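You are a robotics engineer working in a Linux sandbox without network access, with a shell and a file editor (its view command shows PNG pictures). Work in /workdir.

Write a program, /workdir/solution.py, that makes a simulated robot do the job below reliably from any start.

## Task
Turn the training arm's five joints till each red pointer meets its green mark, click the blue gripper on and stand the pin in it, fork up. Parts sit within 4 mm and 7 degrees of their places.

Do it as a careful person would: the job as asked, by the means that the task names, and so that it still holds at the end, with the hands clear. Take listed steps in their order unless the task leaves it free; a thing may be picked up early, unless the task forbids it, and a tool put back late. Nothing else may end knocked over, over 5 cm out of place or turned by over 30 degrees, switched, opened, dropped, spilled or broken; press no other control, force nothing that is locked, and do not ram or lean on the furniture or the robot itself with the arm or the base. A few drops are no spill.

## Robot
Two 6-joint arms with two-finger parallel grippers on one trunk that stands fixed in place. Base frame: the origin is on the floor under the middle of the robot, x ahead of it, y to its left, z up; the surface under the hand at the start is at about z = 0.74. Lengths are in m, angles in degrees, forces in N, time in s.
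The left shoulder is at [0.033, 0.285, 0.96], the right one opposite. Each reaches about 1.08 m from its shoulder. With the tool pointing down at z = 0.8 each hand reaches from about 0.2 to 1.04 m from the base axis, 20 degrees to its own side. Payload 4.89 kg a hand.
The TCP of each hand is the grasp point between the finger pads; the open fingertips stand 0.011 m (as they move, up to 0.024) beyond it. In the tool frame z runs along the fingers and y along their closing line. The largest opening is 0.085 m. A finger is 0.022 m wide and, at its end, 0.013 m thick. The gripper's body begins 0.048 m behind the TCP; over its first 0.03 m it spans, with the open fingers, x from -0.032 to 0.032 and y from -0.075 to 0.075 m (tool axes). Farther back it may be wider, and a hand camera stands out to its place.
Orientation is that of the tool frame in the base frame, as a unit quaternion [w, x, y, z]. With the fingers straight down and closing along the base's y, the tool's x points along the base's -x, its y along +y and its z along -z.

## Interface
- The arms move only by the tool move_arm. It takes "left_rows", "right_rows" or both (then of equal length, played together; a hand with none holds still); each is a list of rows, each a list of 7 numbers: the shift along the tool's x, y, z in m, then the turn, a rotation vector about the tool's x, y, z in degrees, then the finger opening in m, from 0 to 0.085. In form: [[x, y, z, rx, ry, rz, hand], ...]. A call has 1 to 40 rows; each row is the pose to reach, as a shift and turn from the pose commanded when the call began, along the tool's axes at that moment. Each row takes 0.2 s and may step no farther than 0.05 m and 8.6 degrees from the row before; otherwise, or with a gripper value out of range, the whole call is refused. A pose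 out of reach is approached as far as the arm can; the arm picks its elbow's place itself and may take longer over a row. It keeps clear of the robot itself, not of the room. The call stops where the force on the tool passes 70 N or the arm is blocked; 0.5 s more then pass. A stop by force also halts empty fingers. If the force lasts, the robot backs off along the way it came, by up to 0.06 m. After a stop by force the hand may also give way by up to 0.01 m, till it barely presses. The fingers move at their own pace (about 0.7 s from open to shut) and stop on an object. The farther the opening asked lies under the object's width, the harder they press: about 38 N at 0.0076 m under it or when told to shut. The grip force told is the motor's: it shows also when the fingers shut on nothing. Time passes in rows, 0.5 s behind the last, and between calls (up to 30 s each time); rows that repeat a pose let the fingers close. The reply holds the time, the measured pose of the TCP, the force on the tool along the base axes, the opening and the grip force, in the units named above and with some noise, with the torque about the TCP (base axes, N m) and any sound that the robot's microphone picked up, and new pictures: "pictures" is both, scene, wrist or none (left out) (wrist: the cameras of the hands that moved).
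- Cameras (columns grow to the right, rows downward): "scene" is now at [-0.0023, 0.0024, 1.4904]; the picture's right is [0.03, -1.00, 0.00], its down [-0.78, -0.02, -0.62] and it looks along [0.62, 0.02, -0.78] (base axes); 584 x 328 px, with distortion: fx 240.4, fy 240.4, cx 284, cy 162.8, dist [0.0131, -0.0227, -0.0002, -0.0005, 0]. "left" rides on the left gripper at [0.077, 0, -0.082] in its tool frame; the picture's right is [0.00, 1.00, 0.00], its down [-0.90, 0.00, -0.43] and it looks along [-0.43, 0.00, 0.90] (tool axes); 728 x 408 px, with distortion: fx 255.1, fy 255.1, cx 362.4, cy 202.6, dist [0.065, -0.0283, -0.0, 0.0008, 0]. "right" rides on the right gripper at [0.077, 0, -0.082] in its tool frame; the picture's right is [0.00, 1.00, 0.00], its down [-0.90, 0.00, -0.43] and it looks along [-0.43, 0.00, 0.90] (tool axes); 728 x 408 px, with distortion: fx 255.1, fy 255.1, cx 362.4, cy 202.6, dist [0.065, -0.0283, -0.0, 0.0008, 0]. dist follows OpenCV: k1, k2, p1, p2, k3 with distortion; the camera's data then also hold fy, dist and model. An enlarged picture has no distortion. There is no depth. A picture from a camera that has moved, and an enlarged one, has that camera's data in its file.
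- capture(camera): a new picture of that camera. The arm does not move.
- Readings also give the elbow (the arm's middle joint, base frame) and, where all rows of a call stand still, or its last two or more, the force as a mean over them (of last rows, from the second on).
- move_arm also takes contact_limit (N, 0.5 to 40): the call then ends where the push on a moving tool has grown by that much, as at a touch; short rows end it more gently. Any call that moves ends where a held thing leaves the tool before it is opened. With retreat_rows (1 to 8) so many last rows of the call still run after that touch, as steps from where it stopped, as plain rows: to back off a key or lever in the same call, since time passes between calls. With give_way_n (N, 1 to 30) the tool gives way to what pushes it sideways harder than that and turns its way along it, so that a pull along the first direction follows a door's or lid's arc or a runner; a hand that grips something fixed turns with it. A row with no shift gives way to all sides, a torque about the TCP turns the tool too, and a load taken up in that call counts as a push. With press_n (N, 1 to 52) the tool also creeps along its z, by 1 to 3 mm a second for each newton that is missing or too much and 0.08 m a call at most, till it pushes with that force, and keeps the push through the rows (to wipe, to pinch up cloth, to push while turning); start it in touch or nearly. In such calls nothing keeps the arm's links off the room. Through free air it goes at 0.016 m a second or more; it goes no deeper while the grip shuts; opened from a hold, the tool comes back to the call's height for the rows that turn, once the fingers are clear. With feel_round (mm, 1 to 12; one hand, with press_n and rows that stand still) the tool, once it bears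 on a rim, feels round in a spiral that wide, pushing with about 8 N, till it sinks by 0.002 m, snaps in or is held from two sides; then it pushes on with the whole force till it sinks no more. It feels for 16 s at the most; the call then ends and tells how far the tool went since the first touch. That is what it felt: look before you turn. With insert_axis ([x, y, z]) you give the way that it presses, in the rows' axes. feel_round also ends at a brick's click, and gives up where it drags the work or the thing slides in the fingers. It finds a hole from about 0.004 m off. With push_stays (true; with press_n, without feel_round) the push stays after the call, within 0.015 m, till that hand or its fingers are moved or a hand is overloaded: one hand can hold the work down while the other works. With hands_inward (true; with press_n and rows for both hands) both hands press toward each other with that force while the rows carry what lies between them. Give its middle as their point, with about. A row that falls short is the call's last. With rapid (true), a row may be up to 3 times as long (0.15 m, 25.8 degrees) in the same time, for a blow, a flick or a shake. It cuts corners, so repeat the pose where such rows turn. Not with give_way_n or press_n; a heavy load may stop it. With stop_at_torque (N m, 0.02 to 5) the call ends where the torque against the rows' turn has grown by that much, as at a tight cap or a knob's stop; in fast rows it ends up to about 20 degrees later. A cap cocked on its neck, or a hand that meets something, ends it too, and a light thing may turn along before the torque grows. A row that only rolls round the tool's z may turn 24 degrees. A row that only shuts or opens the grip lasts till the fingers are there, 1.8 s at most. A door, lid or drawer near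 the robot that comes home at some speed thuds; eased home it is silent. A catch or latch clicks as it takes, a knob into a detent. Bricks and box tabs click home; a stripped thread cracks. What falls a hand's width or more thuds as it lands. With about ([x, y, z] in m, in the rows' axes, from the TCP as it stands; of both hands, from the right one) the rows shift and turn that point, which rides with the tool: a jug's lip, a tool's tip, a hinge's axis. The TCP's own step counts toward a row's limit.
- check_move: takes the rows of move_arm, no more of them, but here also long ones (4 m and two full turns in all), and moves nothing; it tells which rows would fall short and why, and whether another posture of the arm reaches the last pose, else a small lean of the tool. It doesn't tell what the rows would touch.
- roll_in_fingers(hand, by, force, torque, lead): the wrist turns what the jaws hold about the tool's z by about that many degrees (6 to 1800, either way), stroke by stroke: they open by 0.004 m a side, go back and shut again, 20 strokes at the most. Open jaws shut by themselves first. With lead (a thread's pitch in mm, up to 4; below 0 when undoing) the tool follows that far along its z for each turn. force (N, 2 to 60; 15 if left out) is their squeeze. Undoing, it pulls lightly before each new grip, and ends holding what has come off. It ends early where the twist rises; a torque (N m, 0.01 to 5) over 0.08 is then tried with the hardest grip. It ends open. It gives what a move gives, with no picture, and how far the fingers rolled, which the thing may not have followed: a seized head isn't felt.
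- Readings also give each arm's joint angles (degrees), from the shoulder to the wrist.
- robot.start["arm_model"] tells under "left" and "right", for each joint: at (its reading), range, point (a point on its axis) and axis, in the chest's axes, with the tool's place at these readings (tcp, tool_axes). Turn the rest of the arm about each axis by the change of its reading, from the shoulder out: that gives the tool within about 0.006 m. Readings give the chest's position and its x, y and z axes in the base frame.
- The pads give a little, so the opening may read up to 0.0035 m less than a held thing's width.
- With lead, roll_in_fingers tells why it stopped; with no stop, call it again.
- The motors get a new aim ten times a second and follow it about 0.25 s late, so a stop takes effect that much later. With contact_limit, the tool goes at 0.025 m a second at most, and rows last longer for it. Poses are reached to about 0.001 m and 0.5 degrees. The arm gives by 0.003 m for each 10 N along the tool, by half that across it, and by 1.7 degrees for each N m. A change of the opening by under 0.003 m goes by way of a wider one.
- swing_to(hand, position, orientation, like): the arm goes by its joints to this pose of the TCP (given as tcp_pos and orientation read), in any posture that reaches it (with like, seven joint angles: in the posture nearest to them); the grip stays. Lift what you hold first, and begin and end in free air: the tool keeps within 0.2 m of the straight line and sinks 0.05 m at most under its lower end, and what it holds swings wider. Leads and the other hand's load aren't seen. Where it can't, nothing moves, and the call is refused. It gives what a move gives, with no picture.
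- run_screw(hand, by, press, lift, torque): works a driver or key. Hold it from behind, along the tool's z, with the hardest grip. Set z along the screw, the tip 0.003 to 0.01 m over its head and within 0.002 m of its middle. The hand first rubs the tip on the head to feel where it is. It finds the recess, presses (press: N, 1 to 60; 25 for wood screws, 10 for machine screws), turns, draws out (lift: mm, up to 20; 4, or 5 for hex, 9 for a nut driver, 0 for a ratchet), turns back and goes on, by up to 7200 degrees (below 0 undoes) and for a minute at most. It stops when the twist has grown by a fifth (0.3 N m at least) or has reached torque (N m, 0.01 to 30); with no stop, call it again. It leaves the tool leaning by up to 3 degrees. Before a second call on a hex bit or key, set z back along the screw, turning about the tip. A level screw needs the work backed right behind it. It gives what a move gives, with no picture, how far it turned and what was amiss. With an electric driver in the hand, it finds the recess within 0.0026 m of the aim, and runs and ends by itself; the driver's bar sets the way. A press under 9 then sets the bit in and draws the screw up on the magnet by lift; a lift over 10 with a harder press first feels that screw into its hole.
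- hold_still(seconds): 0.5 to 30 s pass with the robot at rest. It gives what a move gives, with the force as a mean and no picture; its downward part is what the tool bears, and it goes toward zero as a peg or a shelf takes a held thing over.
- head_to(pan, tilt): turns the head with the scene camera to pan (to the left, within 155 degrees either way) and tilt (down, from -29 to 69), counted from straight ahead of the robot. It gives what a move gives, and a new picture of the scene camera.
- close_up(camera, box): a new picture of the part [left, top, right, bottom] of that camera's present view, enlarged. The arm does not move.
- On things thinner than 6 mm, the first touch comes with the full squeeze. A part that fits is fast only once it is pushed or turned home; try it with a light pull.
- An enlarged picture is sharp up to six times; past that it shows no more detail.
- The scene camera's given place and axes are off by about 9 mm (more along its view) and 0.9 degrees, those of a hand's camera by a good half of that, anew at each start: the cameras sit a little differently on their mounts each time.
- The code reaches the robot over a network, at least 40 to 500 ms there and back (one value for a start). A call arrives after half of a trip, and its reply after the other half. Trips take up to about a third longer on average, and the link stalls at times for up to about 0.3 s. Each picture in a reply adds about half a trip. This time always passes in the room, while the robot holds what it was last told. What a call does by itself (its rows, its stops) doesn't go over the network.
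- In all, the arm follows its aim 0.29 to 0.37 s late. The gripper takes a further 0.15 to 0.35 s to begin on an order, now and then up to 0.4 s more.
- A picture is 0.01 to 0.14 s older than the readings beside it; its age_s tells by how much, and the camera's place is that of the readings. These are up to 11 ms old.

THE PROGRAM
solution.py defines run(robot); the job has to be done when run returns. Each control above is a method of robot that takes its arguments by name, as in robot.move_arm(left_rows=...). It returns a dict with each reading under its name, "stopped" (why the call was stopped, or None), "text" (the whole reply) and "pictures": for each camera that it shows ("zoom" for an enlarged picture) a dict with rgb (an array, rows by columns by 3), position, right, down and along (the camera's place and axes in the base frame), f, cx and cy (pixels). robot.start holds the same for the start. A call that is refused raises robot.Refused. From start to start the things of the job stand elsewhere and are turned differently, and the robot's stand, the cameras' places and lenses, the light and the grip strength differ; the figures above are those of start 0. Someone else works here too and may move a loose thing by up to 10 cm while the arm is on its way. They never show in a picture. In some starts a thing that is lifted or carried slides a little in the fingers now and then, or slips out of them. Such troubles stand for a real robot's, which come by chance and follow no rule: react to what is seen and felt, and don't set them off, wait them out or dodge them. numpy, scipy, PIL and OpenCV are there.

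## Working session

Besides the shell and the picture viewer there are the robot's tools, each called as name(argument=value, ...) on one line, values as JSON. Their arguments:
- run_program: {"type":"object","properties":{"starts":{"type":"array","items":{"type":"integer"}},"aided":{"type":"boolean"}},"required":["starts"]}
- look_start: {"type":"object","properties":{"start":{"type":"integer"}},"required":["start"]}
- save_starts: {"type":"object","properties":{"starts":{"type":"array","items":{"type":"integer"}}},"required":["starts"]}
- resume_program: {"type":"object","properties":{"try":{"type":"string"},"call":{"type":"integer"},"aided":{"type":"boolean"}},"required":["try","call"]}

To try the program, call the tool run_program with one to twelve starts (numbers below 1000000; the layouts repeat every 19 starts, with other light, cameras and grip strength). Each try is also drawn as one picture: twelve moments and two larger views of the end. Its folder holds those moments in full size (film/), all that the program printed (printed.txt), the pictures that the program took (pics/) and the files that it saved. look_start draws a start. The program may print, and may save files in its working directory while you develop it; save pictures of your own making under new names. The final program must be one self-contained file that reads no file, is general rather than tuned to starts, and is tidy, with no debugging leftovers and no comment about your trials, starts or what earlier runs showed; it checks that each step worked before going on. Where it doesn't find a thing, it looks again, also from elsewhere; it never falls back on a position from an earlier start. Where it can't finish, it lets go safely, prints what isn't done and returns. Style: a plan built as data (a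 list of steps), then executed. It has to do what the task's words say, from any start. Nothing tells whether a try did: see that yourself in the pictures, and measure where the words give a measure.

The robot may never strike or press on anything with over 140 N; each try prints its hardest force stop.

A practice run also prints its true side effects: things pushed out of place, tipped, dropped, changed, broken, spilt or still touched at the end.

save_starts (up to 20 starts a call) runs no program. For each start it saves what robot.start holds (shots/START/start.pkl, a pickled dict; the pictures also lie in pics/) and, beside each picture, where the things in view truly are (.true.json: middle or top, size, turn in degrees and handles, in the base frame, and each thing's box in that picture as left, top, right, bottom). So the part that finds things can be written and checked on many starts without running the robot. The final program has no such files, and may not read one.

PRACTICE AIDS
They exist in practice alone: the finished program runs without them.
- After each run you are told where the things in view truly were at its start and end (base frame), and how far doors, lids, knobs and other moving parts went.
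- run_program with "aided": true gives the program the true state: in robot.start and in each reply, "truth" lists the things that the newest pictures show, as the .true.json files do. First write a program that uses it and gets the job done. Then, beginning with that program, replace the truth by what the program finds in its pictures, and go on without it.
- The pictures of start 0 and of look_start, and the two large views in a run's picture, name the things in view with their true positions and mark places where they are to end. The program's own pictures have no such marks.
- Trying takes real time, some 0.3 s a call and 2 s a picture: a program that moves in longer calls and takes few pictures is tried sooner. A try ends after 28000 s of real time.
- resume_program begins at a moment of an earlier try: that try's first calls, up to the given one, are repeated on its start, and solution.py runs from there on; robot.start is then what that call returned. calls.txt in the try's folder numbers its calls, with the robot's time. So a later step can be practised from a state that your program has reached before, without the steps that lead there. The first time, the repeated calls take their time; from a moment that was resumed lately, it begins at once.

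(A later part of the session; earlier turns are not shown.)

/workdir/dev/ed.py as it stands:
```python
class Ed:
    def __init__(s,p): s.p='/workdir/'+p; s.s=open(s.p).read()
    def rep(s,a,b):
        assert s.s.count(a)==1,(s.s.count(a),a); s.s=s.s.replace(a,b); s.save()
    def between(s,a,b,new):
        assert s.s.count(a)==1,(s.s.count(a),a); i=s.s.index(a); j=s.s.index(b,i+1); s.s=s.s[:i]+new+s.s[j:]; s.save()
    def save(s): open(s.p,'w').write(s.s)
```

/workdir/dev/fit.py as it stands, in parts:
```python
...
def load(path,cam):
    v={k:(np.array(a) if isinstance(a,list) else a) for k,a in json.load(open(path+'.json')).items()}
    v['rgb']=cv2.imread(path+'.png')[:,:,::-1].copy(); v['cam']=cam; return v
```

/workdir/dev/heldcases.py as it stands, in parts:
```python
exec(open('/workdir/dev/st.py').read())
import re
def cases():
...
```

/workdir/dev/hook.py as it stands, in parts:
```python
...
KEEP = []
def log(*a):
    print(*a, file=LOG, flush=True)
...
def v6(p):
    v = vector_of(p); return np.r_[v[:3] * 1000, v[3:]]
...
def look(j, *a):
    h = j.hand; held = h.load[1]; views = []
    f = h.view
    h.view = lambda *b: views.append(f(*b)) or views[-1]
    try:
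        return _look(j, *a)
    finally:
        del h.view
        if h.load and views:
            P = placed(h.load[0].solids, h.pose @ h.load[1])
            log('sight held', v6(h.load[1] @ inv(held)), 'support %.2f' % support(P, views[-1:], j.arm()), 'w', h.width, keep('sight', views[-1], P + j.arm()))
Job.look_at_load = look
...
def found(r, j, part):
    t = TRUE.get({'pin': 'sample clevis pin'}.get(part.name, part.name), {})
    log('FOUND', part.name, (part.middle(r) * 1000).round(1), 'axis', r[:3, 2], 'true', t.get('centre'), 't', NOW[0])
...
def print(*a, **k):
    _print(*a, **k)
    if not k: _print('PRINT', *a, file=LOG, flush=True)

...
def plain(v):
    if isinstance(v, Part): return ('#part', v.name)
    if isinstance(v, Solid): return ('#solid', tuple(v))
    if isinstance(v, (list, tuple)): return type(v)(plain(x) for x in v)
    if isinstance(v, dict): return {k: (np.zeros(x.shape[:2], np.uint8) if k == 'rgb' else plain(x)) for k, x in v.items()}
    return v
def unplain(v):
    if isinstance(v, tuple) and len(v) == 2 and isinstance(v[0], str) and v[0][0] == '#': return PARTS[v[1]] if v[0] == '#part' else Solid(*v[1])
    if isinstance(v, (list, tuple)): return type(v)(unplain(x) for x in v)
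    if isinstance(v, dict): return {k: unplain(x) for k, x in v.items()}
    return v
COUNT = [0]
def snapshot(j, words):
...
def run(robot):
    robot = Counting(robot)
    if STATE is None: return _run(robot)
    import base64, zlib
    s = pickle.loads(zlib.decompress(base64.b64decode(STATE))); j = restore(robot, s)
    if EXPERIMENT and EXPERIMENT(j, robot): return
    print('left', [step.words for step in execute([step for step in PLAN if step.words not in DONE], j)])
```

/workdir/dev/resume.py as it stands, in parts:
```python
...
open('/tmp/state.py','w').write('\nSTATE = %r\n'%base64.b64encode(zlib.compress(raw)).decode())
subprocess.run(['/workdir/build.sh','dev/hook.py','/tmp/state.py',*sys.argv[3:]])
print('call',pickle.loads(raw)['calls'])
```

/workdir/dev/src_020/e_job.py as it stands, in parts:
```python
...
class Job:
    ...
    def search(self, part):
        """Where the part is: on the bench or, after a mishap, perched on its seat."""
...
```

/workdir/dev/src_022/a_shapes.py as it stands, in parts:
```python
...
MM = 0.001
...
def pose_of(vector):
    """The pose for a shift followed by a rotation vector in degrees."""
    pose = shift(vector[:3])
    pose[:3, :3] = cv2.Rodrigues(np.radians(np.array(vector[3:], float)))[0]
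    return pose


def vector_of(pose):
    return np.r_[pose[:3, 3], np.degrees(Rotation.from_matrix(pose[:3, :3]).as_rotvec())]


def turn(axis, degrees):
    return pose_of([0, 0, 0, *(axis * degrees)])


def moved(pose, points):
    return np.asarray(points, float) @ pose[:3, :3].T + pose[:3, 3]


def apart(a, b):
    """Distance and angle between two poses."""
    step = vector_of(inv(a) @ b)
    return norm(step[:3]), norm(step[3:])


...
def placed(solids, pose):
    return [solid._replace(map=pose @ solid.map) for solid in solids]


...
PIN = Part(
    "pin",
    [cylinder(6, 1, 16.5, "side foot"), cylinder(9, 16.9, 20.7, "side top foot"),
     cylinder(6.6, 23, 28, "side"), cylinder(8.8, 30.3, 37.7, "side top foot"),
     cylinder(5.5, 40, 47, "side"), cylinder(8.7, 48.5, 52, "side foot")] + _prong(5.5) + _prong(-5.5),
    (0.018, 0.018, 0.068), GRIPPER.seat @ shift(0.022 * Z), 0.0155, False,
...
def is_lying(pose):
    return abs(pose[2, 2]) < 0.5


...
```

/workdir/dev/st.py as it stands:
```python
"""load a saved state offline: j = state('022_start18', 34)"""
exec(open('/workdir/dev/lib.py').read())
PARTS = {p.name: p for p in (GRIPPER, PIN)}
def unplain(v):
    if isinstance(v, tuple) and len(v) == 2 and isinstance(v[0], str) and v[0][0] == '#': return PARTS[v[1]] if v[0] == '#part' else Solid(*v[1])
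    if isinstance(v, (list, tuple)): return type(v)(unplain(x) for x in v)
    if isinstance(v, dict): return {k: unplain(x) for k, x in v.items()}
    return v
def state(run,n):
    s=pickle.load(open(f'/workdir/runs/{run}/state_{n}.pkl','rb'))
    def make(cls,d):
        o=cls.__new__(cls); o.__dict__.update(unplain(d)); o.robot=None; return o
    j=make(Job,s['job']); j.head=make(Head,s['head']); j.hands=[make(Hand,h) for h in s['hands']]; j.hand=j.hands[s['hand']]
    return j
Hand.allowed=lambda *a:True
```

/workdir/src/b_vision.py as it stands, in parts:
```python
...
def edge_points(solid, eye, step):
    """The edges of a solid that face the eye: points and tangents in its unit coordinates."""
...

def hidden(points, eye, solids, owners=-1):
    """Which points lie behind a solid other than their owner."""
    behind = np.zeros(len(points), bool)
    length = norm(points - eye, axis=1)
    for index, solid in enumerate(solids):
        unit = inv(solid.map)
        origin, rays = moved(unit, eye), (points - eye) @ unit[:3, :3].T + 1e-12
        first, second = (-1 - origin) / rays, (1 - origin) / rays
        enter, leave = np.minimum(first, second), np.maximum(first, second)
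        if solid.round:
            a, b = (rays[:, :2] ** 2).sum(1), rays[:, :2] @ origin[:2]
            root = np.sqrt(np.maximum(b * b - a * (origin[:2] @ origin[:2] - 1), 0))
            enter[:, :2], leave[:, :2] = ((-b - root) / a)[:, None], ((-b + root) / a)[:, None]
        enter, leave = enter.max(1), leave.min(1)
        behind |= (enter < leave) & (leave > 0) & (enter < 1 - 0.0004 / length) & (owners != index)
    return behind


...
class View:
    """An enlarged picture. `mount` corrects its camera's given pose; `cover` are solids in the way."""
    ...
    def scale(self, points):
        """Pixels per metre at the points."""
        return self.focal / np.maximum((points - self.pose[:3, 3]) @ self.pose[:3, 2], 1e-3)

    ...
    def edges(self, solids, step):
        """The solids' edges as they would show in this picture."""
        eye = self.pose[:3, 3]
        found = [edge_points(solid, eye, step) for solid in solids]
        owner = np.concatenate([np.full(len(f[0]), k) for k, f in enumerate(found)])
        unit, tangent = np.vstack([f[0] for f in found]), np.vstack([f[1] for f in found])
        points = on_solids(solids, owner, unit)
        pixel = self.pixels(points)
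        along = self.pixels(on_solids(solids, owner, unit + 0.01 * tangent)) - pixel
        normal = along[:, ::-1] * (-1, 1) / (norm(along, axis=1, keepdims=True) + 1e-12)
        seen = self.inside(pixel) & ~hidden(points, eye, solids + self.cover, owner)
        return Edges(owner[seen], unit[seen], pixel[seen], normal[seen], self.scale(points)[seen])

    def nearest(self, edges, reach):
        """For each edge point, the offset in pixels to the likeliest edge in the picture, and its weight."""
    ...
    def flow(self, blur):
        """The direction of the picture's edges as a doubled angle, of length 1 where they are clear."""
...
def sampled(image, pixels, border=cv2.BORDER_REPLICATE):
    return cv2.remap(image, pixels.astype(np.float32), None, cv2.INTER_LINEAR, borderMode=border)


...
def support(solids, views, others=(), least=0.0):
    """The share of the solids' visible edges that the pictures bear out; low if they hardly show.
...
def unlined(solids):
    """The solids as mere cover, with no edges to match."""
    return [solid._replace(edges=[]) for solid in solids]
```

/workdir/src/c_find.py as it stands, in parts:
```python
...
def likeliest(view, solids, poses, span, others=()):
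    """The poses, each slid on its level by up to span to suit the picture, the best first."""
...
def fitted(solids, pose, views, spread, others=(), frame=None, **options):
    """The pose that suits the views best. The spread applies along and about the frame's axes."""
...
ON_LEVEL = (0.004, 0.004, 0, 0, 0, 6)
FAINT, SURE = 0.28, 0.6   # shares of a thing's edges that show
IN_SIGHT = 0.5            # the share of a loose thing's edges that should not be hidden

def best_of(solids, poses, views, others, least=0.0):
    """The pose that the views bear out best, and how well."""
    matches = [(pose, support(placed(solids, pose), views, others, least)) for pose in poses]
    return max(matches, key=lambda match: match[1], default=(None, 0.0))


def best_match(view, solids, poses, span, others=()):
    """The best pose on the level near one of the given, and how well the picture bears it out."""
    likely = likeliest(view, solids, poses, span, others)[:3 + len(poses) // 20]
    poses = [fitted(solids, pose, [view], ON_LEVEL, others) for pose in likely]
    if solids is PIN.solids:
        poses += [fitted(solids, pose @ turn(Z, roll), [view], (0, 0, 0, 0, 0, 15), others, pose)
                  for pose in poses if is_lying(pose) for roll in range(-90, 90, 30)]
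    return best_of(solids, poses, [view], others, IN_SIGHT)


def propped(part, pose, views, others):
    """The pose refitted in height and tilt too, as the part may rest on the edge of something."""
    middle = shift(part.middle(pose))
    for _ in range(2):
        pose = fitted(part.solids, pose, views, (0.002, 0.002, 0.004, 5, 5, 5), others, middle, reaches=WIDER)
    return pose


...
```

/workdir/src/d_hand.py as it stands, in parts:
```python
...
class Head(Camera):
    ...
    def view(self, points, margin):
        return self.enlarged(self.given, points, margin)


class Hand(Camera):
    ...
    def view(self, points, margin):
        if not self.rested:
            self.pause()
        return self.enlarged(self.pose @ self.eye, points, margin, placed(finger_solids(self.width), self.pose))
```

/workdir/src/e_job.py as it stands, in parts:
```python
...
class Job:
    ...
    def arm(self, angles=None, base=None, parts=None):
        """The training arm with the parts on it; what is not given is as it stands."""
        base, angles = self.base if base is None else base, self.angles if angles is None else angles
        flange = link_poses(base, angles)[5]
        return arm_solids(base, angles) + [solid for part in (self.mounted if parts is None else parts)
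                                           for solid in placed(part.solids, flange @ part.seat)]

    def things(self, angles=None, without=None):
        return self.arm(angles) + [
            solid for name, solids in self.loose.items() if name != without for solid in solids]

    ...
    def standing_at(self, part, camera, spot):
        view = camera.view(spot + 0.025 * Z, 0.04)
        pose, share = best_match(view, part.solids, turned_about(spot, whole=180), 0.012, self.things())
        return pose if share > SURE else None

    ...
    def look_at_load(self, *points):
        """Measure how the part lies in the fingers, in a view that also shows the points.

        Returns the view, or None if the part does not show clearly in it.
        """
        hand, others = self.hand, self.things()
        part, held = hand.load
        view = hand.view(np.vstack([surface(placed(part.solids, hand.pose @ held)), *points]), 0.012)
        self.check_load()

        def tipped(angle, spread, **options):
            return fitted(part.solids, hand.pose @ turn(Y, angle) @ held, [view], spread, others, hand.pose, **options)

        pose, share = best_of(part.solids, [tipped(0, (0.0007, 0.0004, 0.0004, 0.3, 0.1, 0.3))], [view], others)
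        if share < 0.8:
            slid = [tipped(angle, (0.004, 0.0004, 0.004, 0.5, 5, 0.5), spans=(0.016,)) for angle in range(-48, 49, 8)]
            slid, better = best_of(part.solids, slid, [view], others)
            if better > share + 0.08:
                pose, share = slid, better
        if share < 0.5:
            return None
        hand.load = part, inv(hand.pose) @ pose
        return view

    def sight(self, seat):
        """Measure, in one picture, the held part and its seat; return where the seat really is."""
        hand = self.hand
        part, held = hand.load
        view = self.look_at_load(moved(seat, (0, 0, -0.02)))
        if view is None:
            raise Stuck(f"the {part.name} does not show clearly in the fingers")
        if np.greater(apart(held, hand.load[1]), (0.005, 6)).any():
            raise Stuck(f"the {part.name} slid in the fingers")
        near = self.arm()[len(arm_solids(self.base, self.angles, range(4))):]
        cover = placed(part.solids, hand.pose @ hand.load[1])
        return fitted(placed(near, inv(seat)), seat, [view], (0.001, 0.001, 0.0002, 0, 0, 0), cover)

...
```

```bash
cd /workdir; cat > /tmp/e.py <<'EOF'
exec(open('/workdir/dev/ed.py').read())
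e=Ed('src/c_find.py')
e.between('def best_match(','def propped(','''def rolled(pose, view, others, step):
    """The pin's pose turned about its own axis to suit the picture."""
    poses = [fitted(PIN.solids, pose @ turn(Z, roll), [view], (0, 0, 0, 0, 0, 0.7 * step), others, pose)
             for roll in sorted(range(-90, 90, step), key=abs)]
    return best_of(PIN.solids, poses, [view], others)[0]


def best_match(view, solids, poses, span, others=()):
    """The best pose on the level near one of the given, and how well the picture bears it out."""
    likely = likeliest(view, solids, poses, span, others)[:3 + len(poses) // 20]
    poses = [fitted(solids, pose, [view], ON_LEVEL, others) for pose in likely]
    if solids is PIN.solids:
        poses += [rolled(pose, view, others, 30) for pose in poses if is_lying(pose)]
    return best_of(solids, poses, [view], others, IN_SIGHT)


''')
e.rep('FAINT, SURE = 0.28, 0.6   # shares of a thing\'s edges that show\nIN_SIGHT = 0.5            #','FAINT, FAIR, SURE = 0.28, 0.48, 0.6   # shares of a thing\'s edges that show\nIN_SIGHT = 0.5                        #')
e=Ed('src/e_job.py')
e.rep('''0.012, self.things())
        return pose if share > SURE else None''','''0.012, self.things())
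        return pose if share > FAIR else None''')
e.between('        def tipped(angle','        hand.load = part, inv(hand.pose) @ pose','''        def refit(pose, spread=(0.0007, 0.0004, 0.0004, 0.3, 0.1, 0.3), **options):
            return fitted(part.solids, pose, [view], spread, others, hand.pose, **options)

        def snug(pose):
            return refit(rolled(pose, view, others, 10)) if part is PIN else pose

        pose, share = best_of(part.solids, [snug(refit(hand.pose @ held))], [view], others)
        if share < 0.78:
            slid = [refit(hand.pose @ turn(Y, angle) @ held, (0.004, 0.0004, 0.004, 0.5, 5, 0.5), spans=(0.016,))
                    for angle in range(-48, 49, 8)]
            slid, better = best_of(part.solids, [snug(best_of(part.solids, slid, [view], others)[0])], [view], others)
            if better > share + 0.08:
                pose, share = slid, better
        if share < FAIR:
            return None
''')
e.rep("if np.greater(apart(held, hand.load[1]), (0.005, 6)).any():","if (np.abs(vector_of(inv(held) @ hand.load[1])) > (0.004, 0.004, 0.004, 6, 6, 18)).any():")
e=Ed('dev/hook.py')
e.rep("    if isinstance(v, Solid): return ('#solid', tuple(v))","    if isinstance(v, Solid): return ('#solid', tuple(v))\n    if isinstance(v, View): return ('#view', dict(jpg=cv2.imencode('.png', v.rgb)[1], f=v.focal, c=v.centre + .5, pose=v.pose))")
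e.rep("def unplain(v):\n","def unplain(v):\n    if isinstance(v, tuple) and len(v) == 2 and isinstance(v[0], str) and v[0] == '#view':\n        d = v[1]; P = d['pose']\n        return View(dict(rgb=cv2.imdecode(d['jpg'], 1), f=d['f'], cx=d['c'][0], cy=d['c'][1], position=P[:3, 3], right=P[:3, 0], down=P[:3, 1], along=P[:3, 2]), np.zeros(6))\n")
e.rep("            log('sight held', v6(h.load[1] @ inv(held)),","            pickle.dump(plain(dict(view=views[-1], tool=h.pose, held=held, part=h.load[0], width=h.width, others=j.arm())), open(f'held_{len(KEEP):03d}.pkl', 'wb'))\n            log('sight held', v6(inv(held) @ h.load[1]),")
s=open('/workdir/dev/hook.py').read()
e=Ed('dev/st.py')
e.between('def unplain','def state',s[s.index('def unplain'):s.index('COUNT = [0]')])
EOF
python3 /tmp/e.py; cat > /tmp/t.py <<'EOF'
exec(open('/workdir/dev/heldcases.py').read().split('if __name__')[0])
import time
for s,j,v,tool,held in cases():
    h=j.hand; h.pose=tool; h.width=0.0174; h.view=lambda *a:v; out=[]
    for d in (np.zeros(6),[0,0,0.003,0,0,0],[0.003,0,-0.004,0,6,0]):
        h.load=(PIN,pose_of(d)@held); t=time.time(); r=j.look_at_load()
        w=vector_of(inv(held)@h.load[1]); out.append(str(np.r_[w[:3]*1000,w[3:]].round(1))+'%.2f'%support(placed(PIN.solids,tool@h.load[1]),[v],j.arm()))
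    print(s,*out)
EOF
python3 /tmp/t.py | sed 's/  */ /g'
```

```text
Still running in the background as job /tmp/bash_jobs.1000/26e94e4cb388 (pid 3513).
```

```bash
ps aux --sort=-%cpu | head -5 | cut -c1-160; cat /tmp/bash_jobs.1000/26e94e4cb388/stdout /tmp/bash_jobs.1000/26e94e4cb388/stderr
```

```text
USER       PID %CPU %MEM    VSZ   RSS TTY      STAT START   TIME COMMAND
root         1  0.5  0.3  67828 13300 ?        S<Ll 16:35   1:31 /process_api --firecracker-init --addr 0.0.0.0:2024 --max-ws-buffer-size 32768 --block-local-co
root      2708  0.3  0.0      0     0 ?        I    20:43   0:06 [kdamond.0]
```

```bash
kill -- -$(cat /tmp/bash_jobs.1000/26e94e4cb388/pid); cd /workdir; cat > /tmp/t3.py <<'EOF'
exec(open('/workdir/dev/heldcases.py').read().split('if __name__')[0])
import cProfile,pstats
s,j,v,tool,held=next(cases())
h=j.hand; h.pose=tool; h.width=0.0174; h.view=lambda *a:v; h.load=(PIN,held)
cProfile.run('j.look_at_load()','/tmp/prof'); pstats.Stats('/tmp/prof').sort_stats('cumtime').print_stats(16)
EOF
timeout 200 python3 /tmp/t3.py | cut -c1-130 | tail -24
```

```text
         7920257 function calls (7873601 primitive calls) in 18.139 seconds

   Ordered by: cumulative time
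   List reduced from 203 to 16 due to restriction <16>

   ncalls  tottime  percall  cumtime  percall filename:lineno(function)
        1    0.000    0.000   18.139   18.139 {built-in method builtins.exec}
        1    0.000    0.000   18.139   18.139 <string>:1(<module>)
        1    0.000    0.000   18.139   18.139 <string>:1518(look_at_load)
      324    0.151    0.000   16.117    0.050 <string>:387(edges)
       52    0.002    0.000   15.639    0.301 <string>:583(fitted)
       52    0.147    0.003   15.632    0.301 <string>:452(fit)
        2    0.000    0.000   12.081    6.040 <string>:1531(snug)
        2    0.001    0.000   11.537    5.768 <string>:605(rolled)
    20088    2.270    0.000   11.143    0.001 <string>:298(edge_points)
       16    0.000    0.000    5.831    0.364 <string>:1528(refit)
      324    2.126    0.007    4.533    0.014 <string>:330(hidden)
        5    0.001    0.000    2.489    0.498 <string>:599(best_of)
       51    0.007    0.000    2.483    0.049 <string>:492(support)
   128753    1.898    0.000    1.898    0.000 {method 'reduce' of 'numpy.ufunc' objects}
```

```bash
cd /workdir; cat > /tmp/e.py <<'EOF'
exec(open('/workdir/dev/ed.py').read())
e=Ed('src/b_vision.py')
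e.rep('''        found = [edge_points(solid, eye, step) for solid in solids]
        owner = np.concatenate([np.full(len(f[0]), k) for k, f in enumerate(found)])
        unit, tangent = np.vstack([f[0] for f in found]), np.vstack([f[1] for f in found])
''','''        found = {k: edge_points(solid, eye, step) for k, solid in enumerate(solids) if solid.edges}
        owner = np.concatenate([np.full(len(points), k) for k, (points, _) in found.items()])
        unit, tangent = map(np.vstack, zip(*found.values()))
''')
e.between('def hidden(','        first, second = (-1 - origin)','''def in_the_way(points, eye, solids):
    """The indices of the solids that may lie between the eye and the points."""
    maps = np.array([solid.map for solid in solids])
    radii, towards = norm(maps[:, :3, :3], axis=(1, 2)), maps[:, :3, 3] - eye
    rays = (points - eye) / norm(points - eye, axis=1, keepdims=True)
    ahead = np.max(rays @ towards.T, axis=0, initial=0)
    return np.flatnonzero((towards ** 2).sum(1) - ahead ** 2 < radii ** 2)


def hidden(points, eye, solids, owners=-1):
    """Which points lie behind a solid other than their owner."""
    behind = np.zeros(len(points), bool)
    length = norm(points - eye, axis=1)
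    for index in in_the_way(points, eye, solids):
        solid = solids[index]
        unit = inv(solid.map)
        origin, rays = moved(unit, eye), (points - eye) @ unit[:3, :3].T + 1e-12
''')
EOF
python3 /tmp/e.py; export OMP_NUM_THREADS=1; timeout 200 python3 /tmp/t3.py | cut -c1-130 | tail -24 | head -16;  time timeout 500 python3 /tmp/t.py | sed 's/  */ /g'
```

```text
         2563976 function calls (2556200 primitive calls) in 7.200 seconds

   Ordered by: cumulative time
   List reduced from 207 to 16 due to restriction <16>

   ncalls  tottime  percall  cumtime  percall filename:lineno(function)
        1    0.000    0.000    7.200    7.200 {built-in method builtins.exec}
        1    0.000    0.000    7.200    7.200 <string>:1(<module>)
        1    0.000    0.000    7.200    7.200 <string>:1528(look_at_load)
       52    0.002    0.000    6.349    0.122 <string>:593(fitted)
       52    0.127    0.002    6.342    0.122 <string>:462(fit)
      324    0.079    0.000    5.281    0.016 <string>:397(edges)
        2    0.000    0.000    4.664    2.332 <string>:1541(snug)
        2    0.001    0.000    4.455    2.228 <string>:615(rolled)
     3888    0.635    0.000    3.133    0.001 <string>:298(edge_points)
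       16    0.000    0.000    2.488    0.155 <string>:1538(refit)
19 [ 0.3 -0.8 -0.3 -0. 0. 7.3]0.73 [ 0.3 1.2 -2.6 0. 0.1 8.5]0.71 [ 0.2 -2.9 2.3 0.8 -0. 9.4]0.70
19 [-0.4 0.8 -0.3 0. -0. 9.6]0.75 [-0.4 -1.2 -2.7 -0. -0.2 5.4]0.71 [-0.5 9.4 3.2 6. -0.3 8. ]0.60
19 [-0.4 0.8 -0.3 0. 0. 9.4]0.74 [-0.5 -1.2 -2.7 -0. -0.1 5.2]0.71 [-0.3 2.9 2.4 -0.7 0. 8.6]0.75
29 [-0. -0.1 -0.1 -0. -0.2 2.1]0.83 [-0.2 43. 17. 47.9 -0.8 1.7]0.84 [-0.1 35.6 16.3 40.9 1.4 -4. ]0.80
29 [ 0.1 0.1 -0.1 0. 0.2 -1.1]0.84 [ 0.2 -0.9 -2.8 -0. 0.1 -0.1]0.76 [-0. 1. 1. 0.3 0.3 -0.5]0.85
29 [ 0.1 0.1 -0.1 0. 0.1 -0.6]0.85 [ 0.2 -39.5 11.8 -41.1 0.7 1.7]0.86 [ 0.4 -12.2 3.2 -22.1 -0.3 -1.2]0.69
35 [-0.2 -0. 0. -0. -0.1 9.9]0.81 [-0. 1. -2.8 0. 0.1 3.9]0.73 [ 0.3 7.5 3.2 19.4 0.5 -1.9]0.71
35 [ 0.3 0.1 0.1 0. 0. 12.6]0.81 [ 0. -1.2 -2.8 -0. -0.1 4.9]0.76 [-0.3 5.1 2.1 -3.4 -0.3 -3.7]0.73
35 [-0.3 -0.1 0. -0. 0. 10.2]0.80 [-0.1 1.1 -2.8 0. 0.1 7.8]0.73 [ 0.2 -8.6 4.3 -6. 0.3 6. ]0.65
36 [ 0.4 -0.1 -0. 0. 0.1 1.8]0.82 [ 0.4 -29.4 4.2 -30.9 -0.4 -1.4]0.78 [0.3 8.7 4.2 6. 0. 0. ]0.61
36 [ 0.4 -0.1 -0. 0. 0.1 1.2]0.82 [ 0.4 -0.6 -1.9 1.2 0.1 0.1]0.84 [ 0.3 -33.9 14.7 -38.5 -0.2 -0.9]0.76
36 [ 0.4 -0.1 -0. 0. 0. -0.3]0.82 [ 0.4 -37.3 10.3 -38.4 0.3 0.6]0.83 [ 0.2 8.3 4.3 6. -0. 0.2]0.62
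37 [ 0.5 -0.1 -0.1 -0. -0. 3.3]0.78 [ 0.4 34.2 9.5 38. -0.7 1.9]0.75 [ 0.2 36.2 16.9 41.8 -1.1 3.1]0.79
37 [ 0.5 -0.2 -0.1 -0. -0. 0.4]0.80 [ 0.5 -0. -1.2 -1.3 -0. 0.6]0.84 [ 0.5 -1.4 1.6 -0.5 -0.1 1.4]0.80
37 [ 0.5 -0.2 -0.1 -0. 0.1 3.8]0.77 [ 0.5 0.1 -1.3 -1.3 -0. 0.6]0.82 [ 0.5 -1.5 1.7 -0.5 -0. 1.2]0.82
23 [ 0.6 0.9 0.2 0. -0.2 1.5]0.80 [ 0.6 0.3 -3. -0. -0.1 2.7]0.75 [ 0.8 -0.9 3.1 -0.6 -0.3 2.9]0.83
23 [-0.7 -0.9 0.2 0. 0.2 1.3]0.80 [-0.6 -0.4 -2.9 0. 0.1 1.3]0.72 [-0.9 0.8 2.9 0.6 0.3 1.5]0.81
23 [ 0.6 0.9 0.2 0. -0.2 1.1]0.81 [ 0.6 0.3 -2.9 -0. -0. 2.8]0.72 [ 0.8 -0.9 2.9 -0.6 -0.3 -0.2]0.83
24 [ 0.5 -0.2 0.2 0. 0. -14.7]0.73 [ 1.4 -0.3 -2.6 -1.2 1.1 -84.5]0.76 [-0.4 -0. 1.7 -0.2 0.1 0.4]0.78
24 [ 0.5 -0.1 0.2 -0. 0. -2.7]0.75 [-1.2 0.1 -5.3 -0.6 -6.4 11.7]0.64 [-8.4 0.6 4.2 3.7 5.2 70.6]0.66
24 [ 0.5 -0.1 0.2 -0. 0. -71.4]0.69 [ -0. 0.1 -3. -0. -0. -64. ]0.56 [-8.9 0.7 4.1 3.8 5.2 73.8]0.60
real	5m14.557s
user	5m16.441s
sys	0m0.739s
```

```bash
cd /workdir; python3 - <<'EOF'
import glob,re,numpy as np
n=0
for f in sorted(glob.glob('runs/*/log.txt')):
    for l in open(f):
        if l.startswith('sight held'):
            n+=1; v=np.array([float(x) for x in re.search(r'\[(.*?)\]',l)[1].split()])
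            if np.abs(v[:3]).max()>1.0 or np.abs(v[3:]).max()>1: print(f.split('/')[1],re.sub(' +',' ',l.strip()))
        if 'held thing left' in l or 'slid' in l or 'slipped' in l: print(f.split('/')[1],l[:110].strip())
print(n)
EOF
ls runs | tr '\n' ' '
```

```text
015_start0 sight held [-0.94 -0.2 -0.82 0.2 1.17 -0.11] support 0.8755364806866953 19
016_start1 sight held [ 0.46 0.08 -0.18 -0.01 -1.32 0.01] support 0.880184331797235 34
018_start1 sight held [-0.78 0.13 1.05 0.09 0.67 0.01] support 0.76 w 0.0177 15
018_start2 sight held [ 0.14 0.4 -0. -0.08 1.3 -0.01] support 0.79 w 0.042 5
018_start4 STOPPED stopped in row 17 (left hand): the held thing left the tool; the commanded pose is now the measured
018_start5 sight held [ 0.13 -0.04 0.64 -0.05 2.01 -0.07] support 0.87 w 0.0418 9
018_start5 sight held [ 0.28 0.2 0.62 -0.16 -7.15 -0.01] support 0.89 w 0.0418 12
018_start5 PRINT While trying to click the blue gripper on: the blue gripper slid in the fingers.
018_start5 sight held [ 0.8 0.46 0.27 0.05 -2.67 0.08] support 0.81 w 0.0178 22
018_start5 sight held [-0.87 -0.13 -0.97 -0.03 -8.31 -0.04] support 0.83 w 0.0178 28
018_start5 PRINT While trying to stand the pin in the gripper: the pin slid in the fingers.
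018_start6 sight held [ 0.32 0.11 0.01 0.11 1.15 -0.08] support 0.90 w 0.0247 7
020_start11 sight held [-1.51 -0.28 -0.88 0.18 0.89 -0.15] support 0.86 w 0.0248 22
020_start13 sight held [ 1.29 -0.5 -1.23 0.16 -0.77 -0.2 ] support 0.88 w 0.0246 22
020_start13 STOPPED stopped in row 15 (right hand): the held thing left the tool; the commanded pose is now the measure
020_start3 STOPPED stopped in row 7 (right hand): the held thing left the tool; the commanded pose is now the measured
020_start3 sight held [-0.54 0.35 -0.11 -0.12 -3.62 -0.02] support 0.92 w 0.0419 25
020_start5 sight held [-0.52 0.05 0.96 -0.08 2.48 -0.03] support 0.91 w 0.042 19
020_start7 sight held [-2.09 -0.01 -0.17 0.22 0.79 0. ] support 0.87 w 0.0176 27
020_start8 sight held [-0. 0.36 -1.95 0.03 1.98 0. ] support 0.84 w 0.0175 31
022_start14 sight held [ 0.76 -0.31 2.13 0.08 1.03 -0.02] support 0.88 w 0.0418 37
022_start16 sight held [-1.09 0.05 1.32 -0. -2.45 -0. ] support 0.90 w 0.0424 32
022_start18 STOPPED stopped in row 9 (right hand): the held thing left the tool; the commanded pose is now the measured
022_start18 sight held [-0.9 -0.02 1.62 -0.01 -4.6 -0.04] support 0.92 w 0.0421 56
023_start19 sight held [-0.53 -0.17 0.59 -0.26 1.87 0.08] support 0.78 w 0.0175 27
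023_start23 sight held [-1.8 -0.26 -0.74 0.23 2.08 -0.04] support 0.84 w 0.0177 27
023_start24 sight held [-0.56 -0.35 2.46 0.14 1.52 -0.23] support 0.93 w 0.0418 18
023_start29 sight held [-0.45 -0.12 2.8 0.12 -0.03 -0.09] support 0.91 w 0.0248 20
023_start35 sight held [ 5.4 -0.43 2.54 -0.18 -3.15 0.03] support 0.71 w 0.0172 28
023_start36 sight held [-1.19 0.59 -1.74 -0.13 0.74 0.07] support 0.91 w 0.0246 18
023_start37 sight held [ 0.06 0.05 -1.88 0.04 0.22 -0.03] support 0.87 w 0.0424 20
227
002_start1 003_start0 004_start0 005_start0 006_start0 007_start0 008_start0 009_start0 010_start0 010_start1 010_start10 010_start2 010_start3 010_start4 010_start5 010_start6 010_start7 010_start8 011_start0 012_start0 013_start4 014_start0 015_start0 016_start1 016_start4 016_start5 016_start6 017_start5 018_start1 018_start15 018_start2 018_start4 018_start5 018_start6 019_start5 020_start11 020_start12 020_start13 020_start3 020_start5 020_start7 020_start8 020_start9 021_start13 022_start14 022_start16 022_start17 022_start18 023_start19 023_start23 023_start24 023_start29 023_start33 023_start35 023_start36 023_start37 
```

```bash
cd /workdir; cat > /tmp/t.py <<'EOF'
exec(open('/workdir/dev/heldcases.py').read().split('if __name__')[0])
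def agreement(view,solids,others,blur):
    e=view.edges(solids+unlined(others),0.0007)
    nx,ny=e.normal.T; f=sampled(view.flow(blur),e.pixel[:,None],cv2.BORDER_CONSTANT)[:,0]
    return (f[:,0]*(nx*nx-ny*ny)+f[:,1]*2*nx*ny).mean()
def tight(view,solids,others,tol):
    e=view.edges(solids+unlined(others),0.0007)
    o,w=view.nearest(e,0.001)
    return (w*np.exp(-(o/e.scale/tol)**2)).mean()
ROLL={19:5,29:1.5,35:12,36:0,37:0,23:2,24:-7}
for k,(s,j,v,tool,held) in enumerate(cases()):
    if k%3!=2: continue
    others=j.arm(); R=[]
    sgn=np.sign(vector_of(inv(tool@held)@rolled(tool@held,v,others,10))[5]); held=held@turn(Z,ROLL[s])
    for dz,dx,a in product(np.arange(-6,7,2)*MM,(-0.003,0,0.003),(-8,0,8)):
        p=fitted(PIN.solids,tool@pose_of([dx,0,dz,0,a,0])@held,[v],(0.004,0.0004,0.004,0.5,5,0.5),others,tool)
        S=placed(PIN.solids,p); d=vector_of(inv(tool)@p@inv(held)); foot=(inv(tool)@p)[:3,3]-held[:3,3]
        R.append([foot[0]*1000,foot[2]*1000,d[4],support(S,[v],others),agreement(v,S,others,1),agreement(v,S,others,2),tight(v,S,others,0.0002)])
    R=np.array(R); print(s,'scale %.1f'%(v.scale((tool@held)[:3,3])/1000))
    for c,name in((3,'sup'),(4,'fl1'),(5,'fl2'),(6,'tight')):
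        o=R[np.argsort(-R[:,c])]; u=[]
        for r in o:
            if all(np.abs(r[:3]-q[:3]).max()>1.2 for q in u): u.append(r)
        print('   ',name,' | '.join('%.1f %.1f %.1f: %.2f'%(*r[:3],r[c]) for r in u[:4]))
EOF
export OMP_NUM_THREADS=1; timeout 550 python3 /tmp/t.py
```

```text
19 scale 3.5
    sup 0.7 1.4 1.3: 0.77 | 1.3 -0.3 0.7: 0.75 | 1.8 -1.6 0.0: 0.74 | 2.3 -3.3 -0.7: 0.73
    fl1 2.3 -3.3 -0.7: 0.39 | 1.8 -1.6 0.0: 0.39 | 1.3 -0.3 0.7: 0.37 | 0.9 0.9 1.1: 0.36
    fl2 2.3 -3.3 -0.7: 0.41 | 1.8 -1.6 0.0: 0.39 | 1.3 -0.3 0.7: 0.37 | 7.3 -4.7 5.5: 0.36
    tight 2.2 -2.6 -0.3: 0.39 | 1.3 -0.3 0.7: 0.37 | 0.9 0.9 1.1: 0.35 | 0.9 1.6 2.3: 0.33
29 scale 4.0
    sup -0.6 2.2 1.3: 0.86 | 0.2 0.6 0.9: 0.86 | 0.9 -0.8 0.5: 0.84 | 1.6 -2.2 0.3: 0.83
    fl1 -0.6 2.2 1.3: 0.50 | 0.2 0.6 0.9: 0.49 | 0.9 -0.8 0.5: 0.48 | 1.6 -2.2 0.3: 0.45
    fl2 -0.6 2.2 1.3: 0.50 | 0.4 0.2 0.9: 0.49 | 1.6 -2.2 0.3: 0.47 | -4.8 4.2 -5.3: 0.46
    tight 0.2 0.6 0.9: 0.50 | -0.6 2.2 1.3: 0.49 | 0.9 -0.8 0.5: 0.46 | 1.6 -2.2 0.3: 0.41
35 scale 4.5
    sup -0.3 1.8 1.4: 0.86 | 1.0 -1.1 0.7: 0.84 | -1.6 4.4 1.6: 0.82 | 1.6 -2.5 0.2: 0.81
    fl1 0.2 0.7 1.1: 0.48 | 1.0 -1.1 0.7: 0.48 | 1.6 -2.5 0.2: 0.46 | -0.9 3.0 1.6: 0.46
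    fl2 1.0 -1.1 0.7: 0.52 | 0.2 0.7 1.1: 0.52 | 1.6 -2.5 0.2: 0.51 | -0.9 3.0 1.6: 0.49
    tight 1.2 -1.6 0.5: 0.53 | 0.6 -0.1 0.8: 0.51 | -0.3 1.8 1.4: 0.47 | -1.6 4.4 1.6: 0.44
36 scale 4.1
    sup -0.5 1.7 1.1: 0.83 | 0.3 0.1 0.9: 0.83 | 1.2 -1.9 0.3: 0.80 | 3.2 1.5 6.0: 0.76
    fl1 -0.8 2.3 1.3: 0.51 | 0.3 0.1 0.9: 0.51 | 1.2 -1.9 0.3: 0.47 | 3.1 1.8 6.1: 0.45
    fl2 0.3 0.1 0.9: 0.53 | -0.5 1.7 1.1: 0.51 | 1.2 -1.9 0.3: 0.49 | -5.1 5.7 -5.9: 0.47
    tight -0.8 2.3 1.3: 0.47 | -0.0 0.7 1.0: 0.46 | 1.2 -1.9 0.3: 0.39 | 3.2 1.5 6.0: 0.38
37 scale 3.9
    sup -0.5 2.3 1.7: 0.83 | 0.8 -0.2 1.0: 0.82 | 1.6 -1.9 0.4: 0.78 | 5.2 -1.2 4.8: 0.74
    fl1 0.8 -0.2 1.0: 0.51 | -0.2 1.7 1.6: 0.49 | 1.4 -1.6 0.5: 0.49 | 4.6 0.3 6.2: 0.42
    fl2 0.8 -0.2 1.0: 0.52 | 1.4 -1.6 0.5: 0.51 | -0.2 1.7 1.6: 0.49 | -4.7 5.2 -5.4: 0.46
    tight 0.5 0.3 1.2: 0.48 | -0.2 1.7 1.6: 0.46 | 1.3 -1.3 0.7: 0.46 | -8.5 -1.1 -8.9: 0.39
23 scale 3.9
    sup -0.3 -0.4 1.3: 0.85 | 1.1 -3.4 0.6: 0.85 | 0.4 -1.9 1.0: 0.84 | -1.3 1.7 1.7: 0.80
    fl1 0.7 -2.5 0.9: 0.55 | -0.3 -0.6 1.0: 0.54 | -1.3 1.7 1.7: 0.49 | 4.2 -2.4 5.4: 0.47
    fl2 1.1 -3.4 0.6: 0.58 | 0.4 -1.9 1.0: 0.57 | -0.3 -0.6 1.0: 0.56 | -1.3 1.7 1.7: 0.52
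    tight 0.7 -2.5 0.9: 0.50 | -0.3 -0.6 1.0: 0.48 | -1.3 1.7 1.7: 0.40 | 4.2 -2.6 5.2: 0.40
24 scale 3.9
    sup 0.3 -1.0 1.0: 0.81 | 1.0 -2.6 0.2: 0.78 | 1.4 -3.8 -0.4: 0.76 | -8.2 -1.7 -6.4: 0.71
    fl1 1.2 -3.1 -0.0: 0.48 | 1.6 -4.4 -0.7: 0.48 | 0.3 -1.0 1.0: 0.45 | -2.2 4.2 1.5: 0.42
    fl2 1.2 -3.1 -0.0: 0.52 | 1.6 -4.4 -0.7: 0.51 | 0.3 -1.0 1.0: 0.49 | -2.7 5.2 1.5: 0.46
    tight 1.6 -4.4 -0.7: 0.43 | 1.2 -3.1 -0.0: 0.43 | 0.3 -1.0 1.0: 0.37 | -2.7 5.2 1.5: 0.35
```

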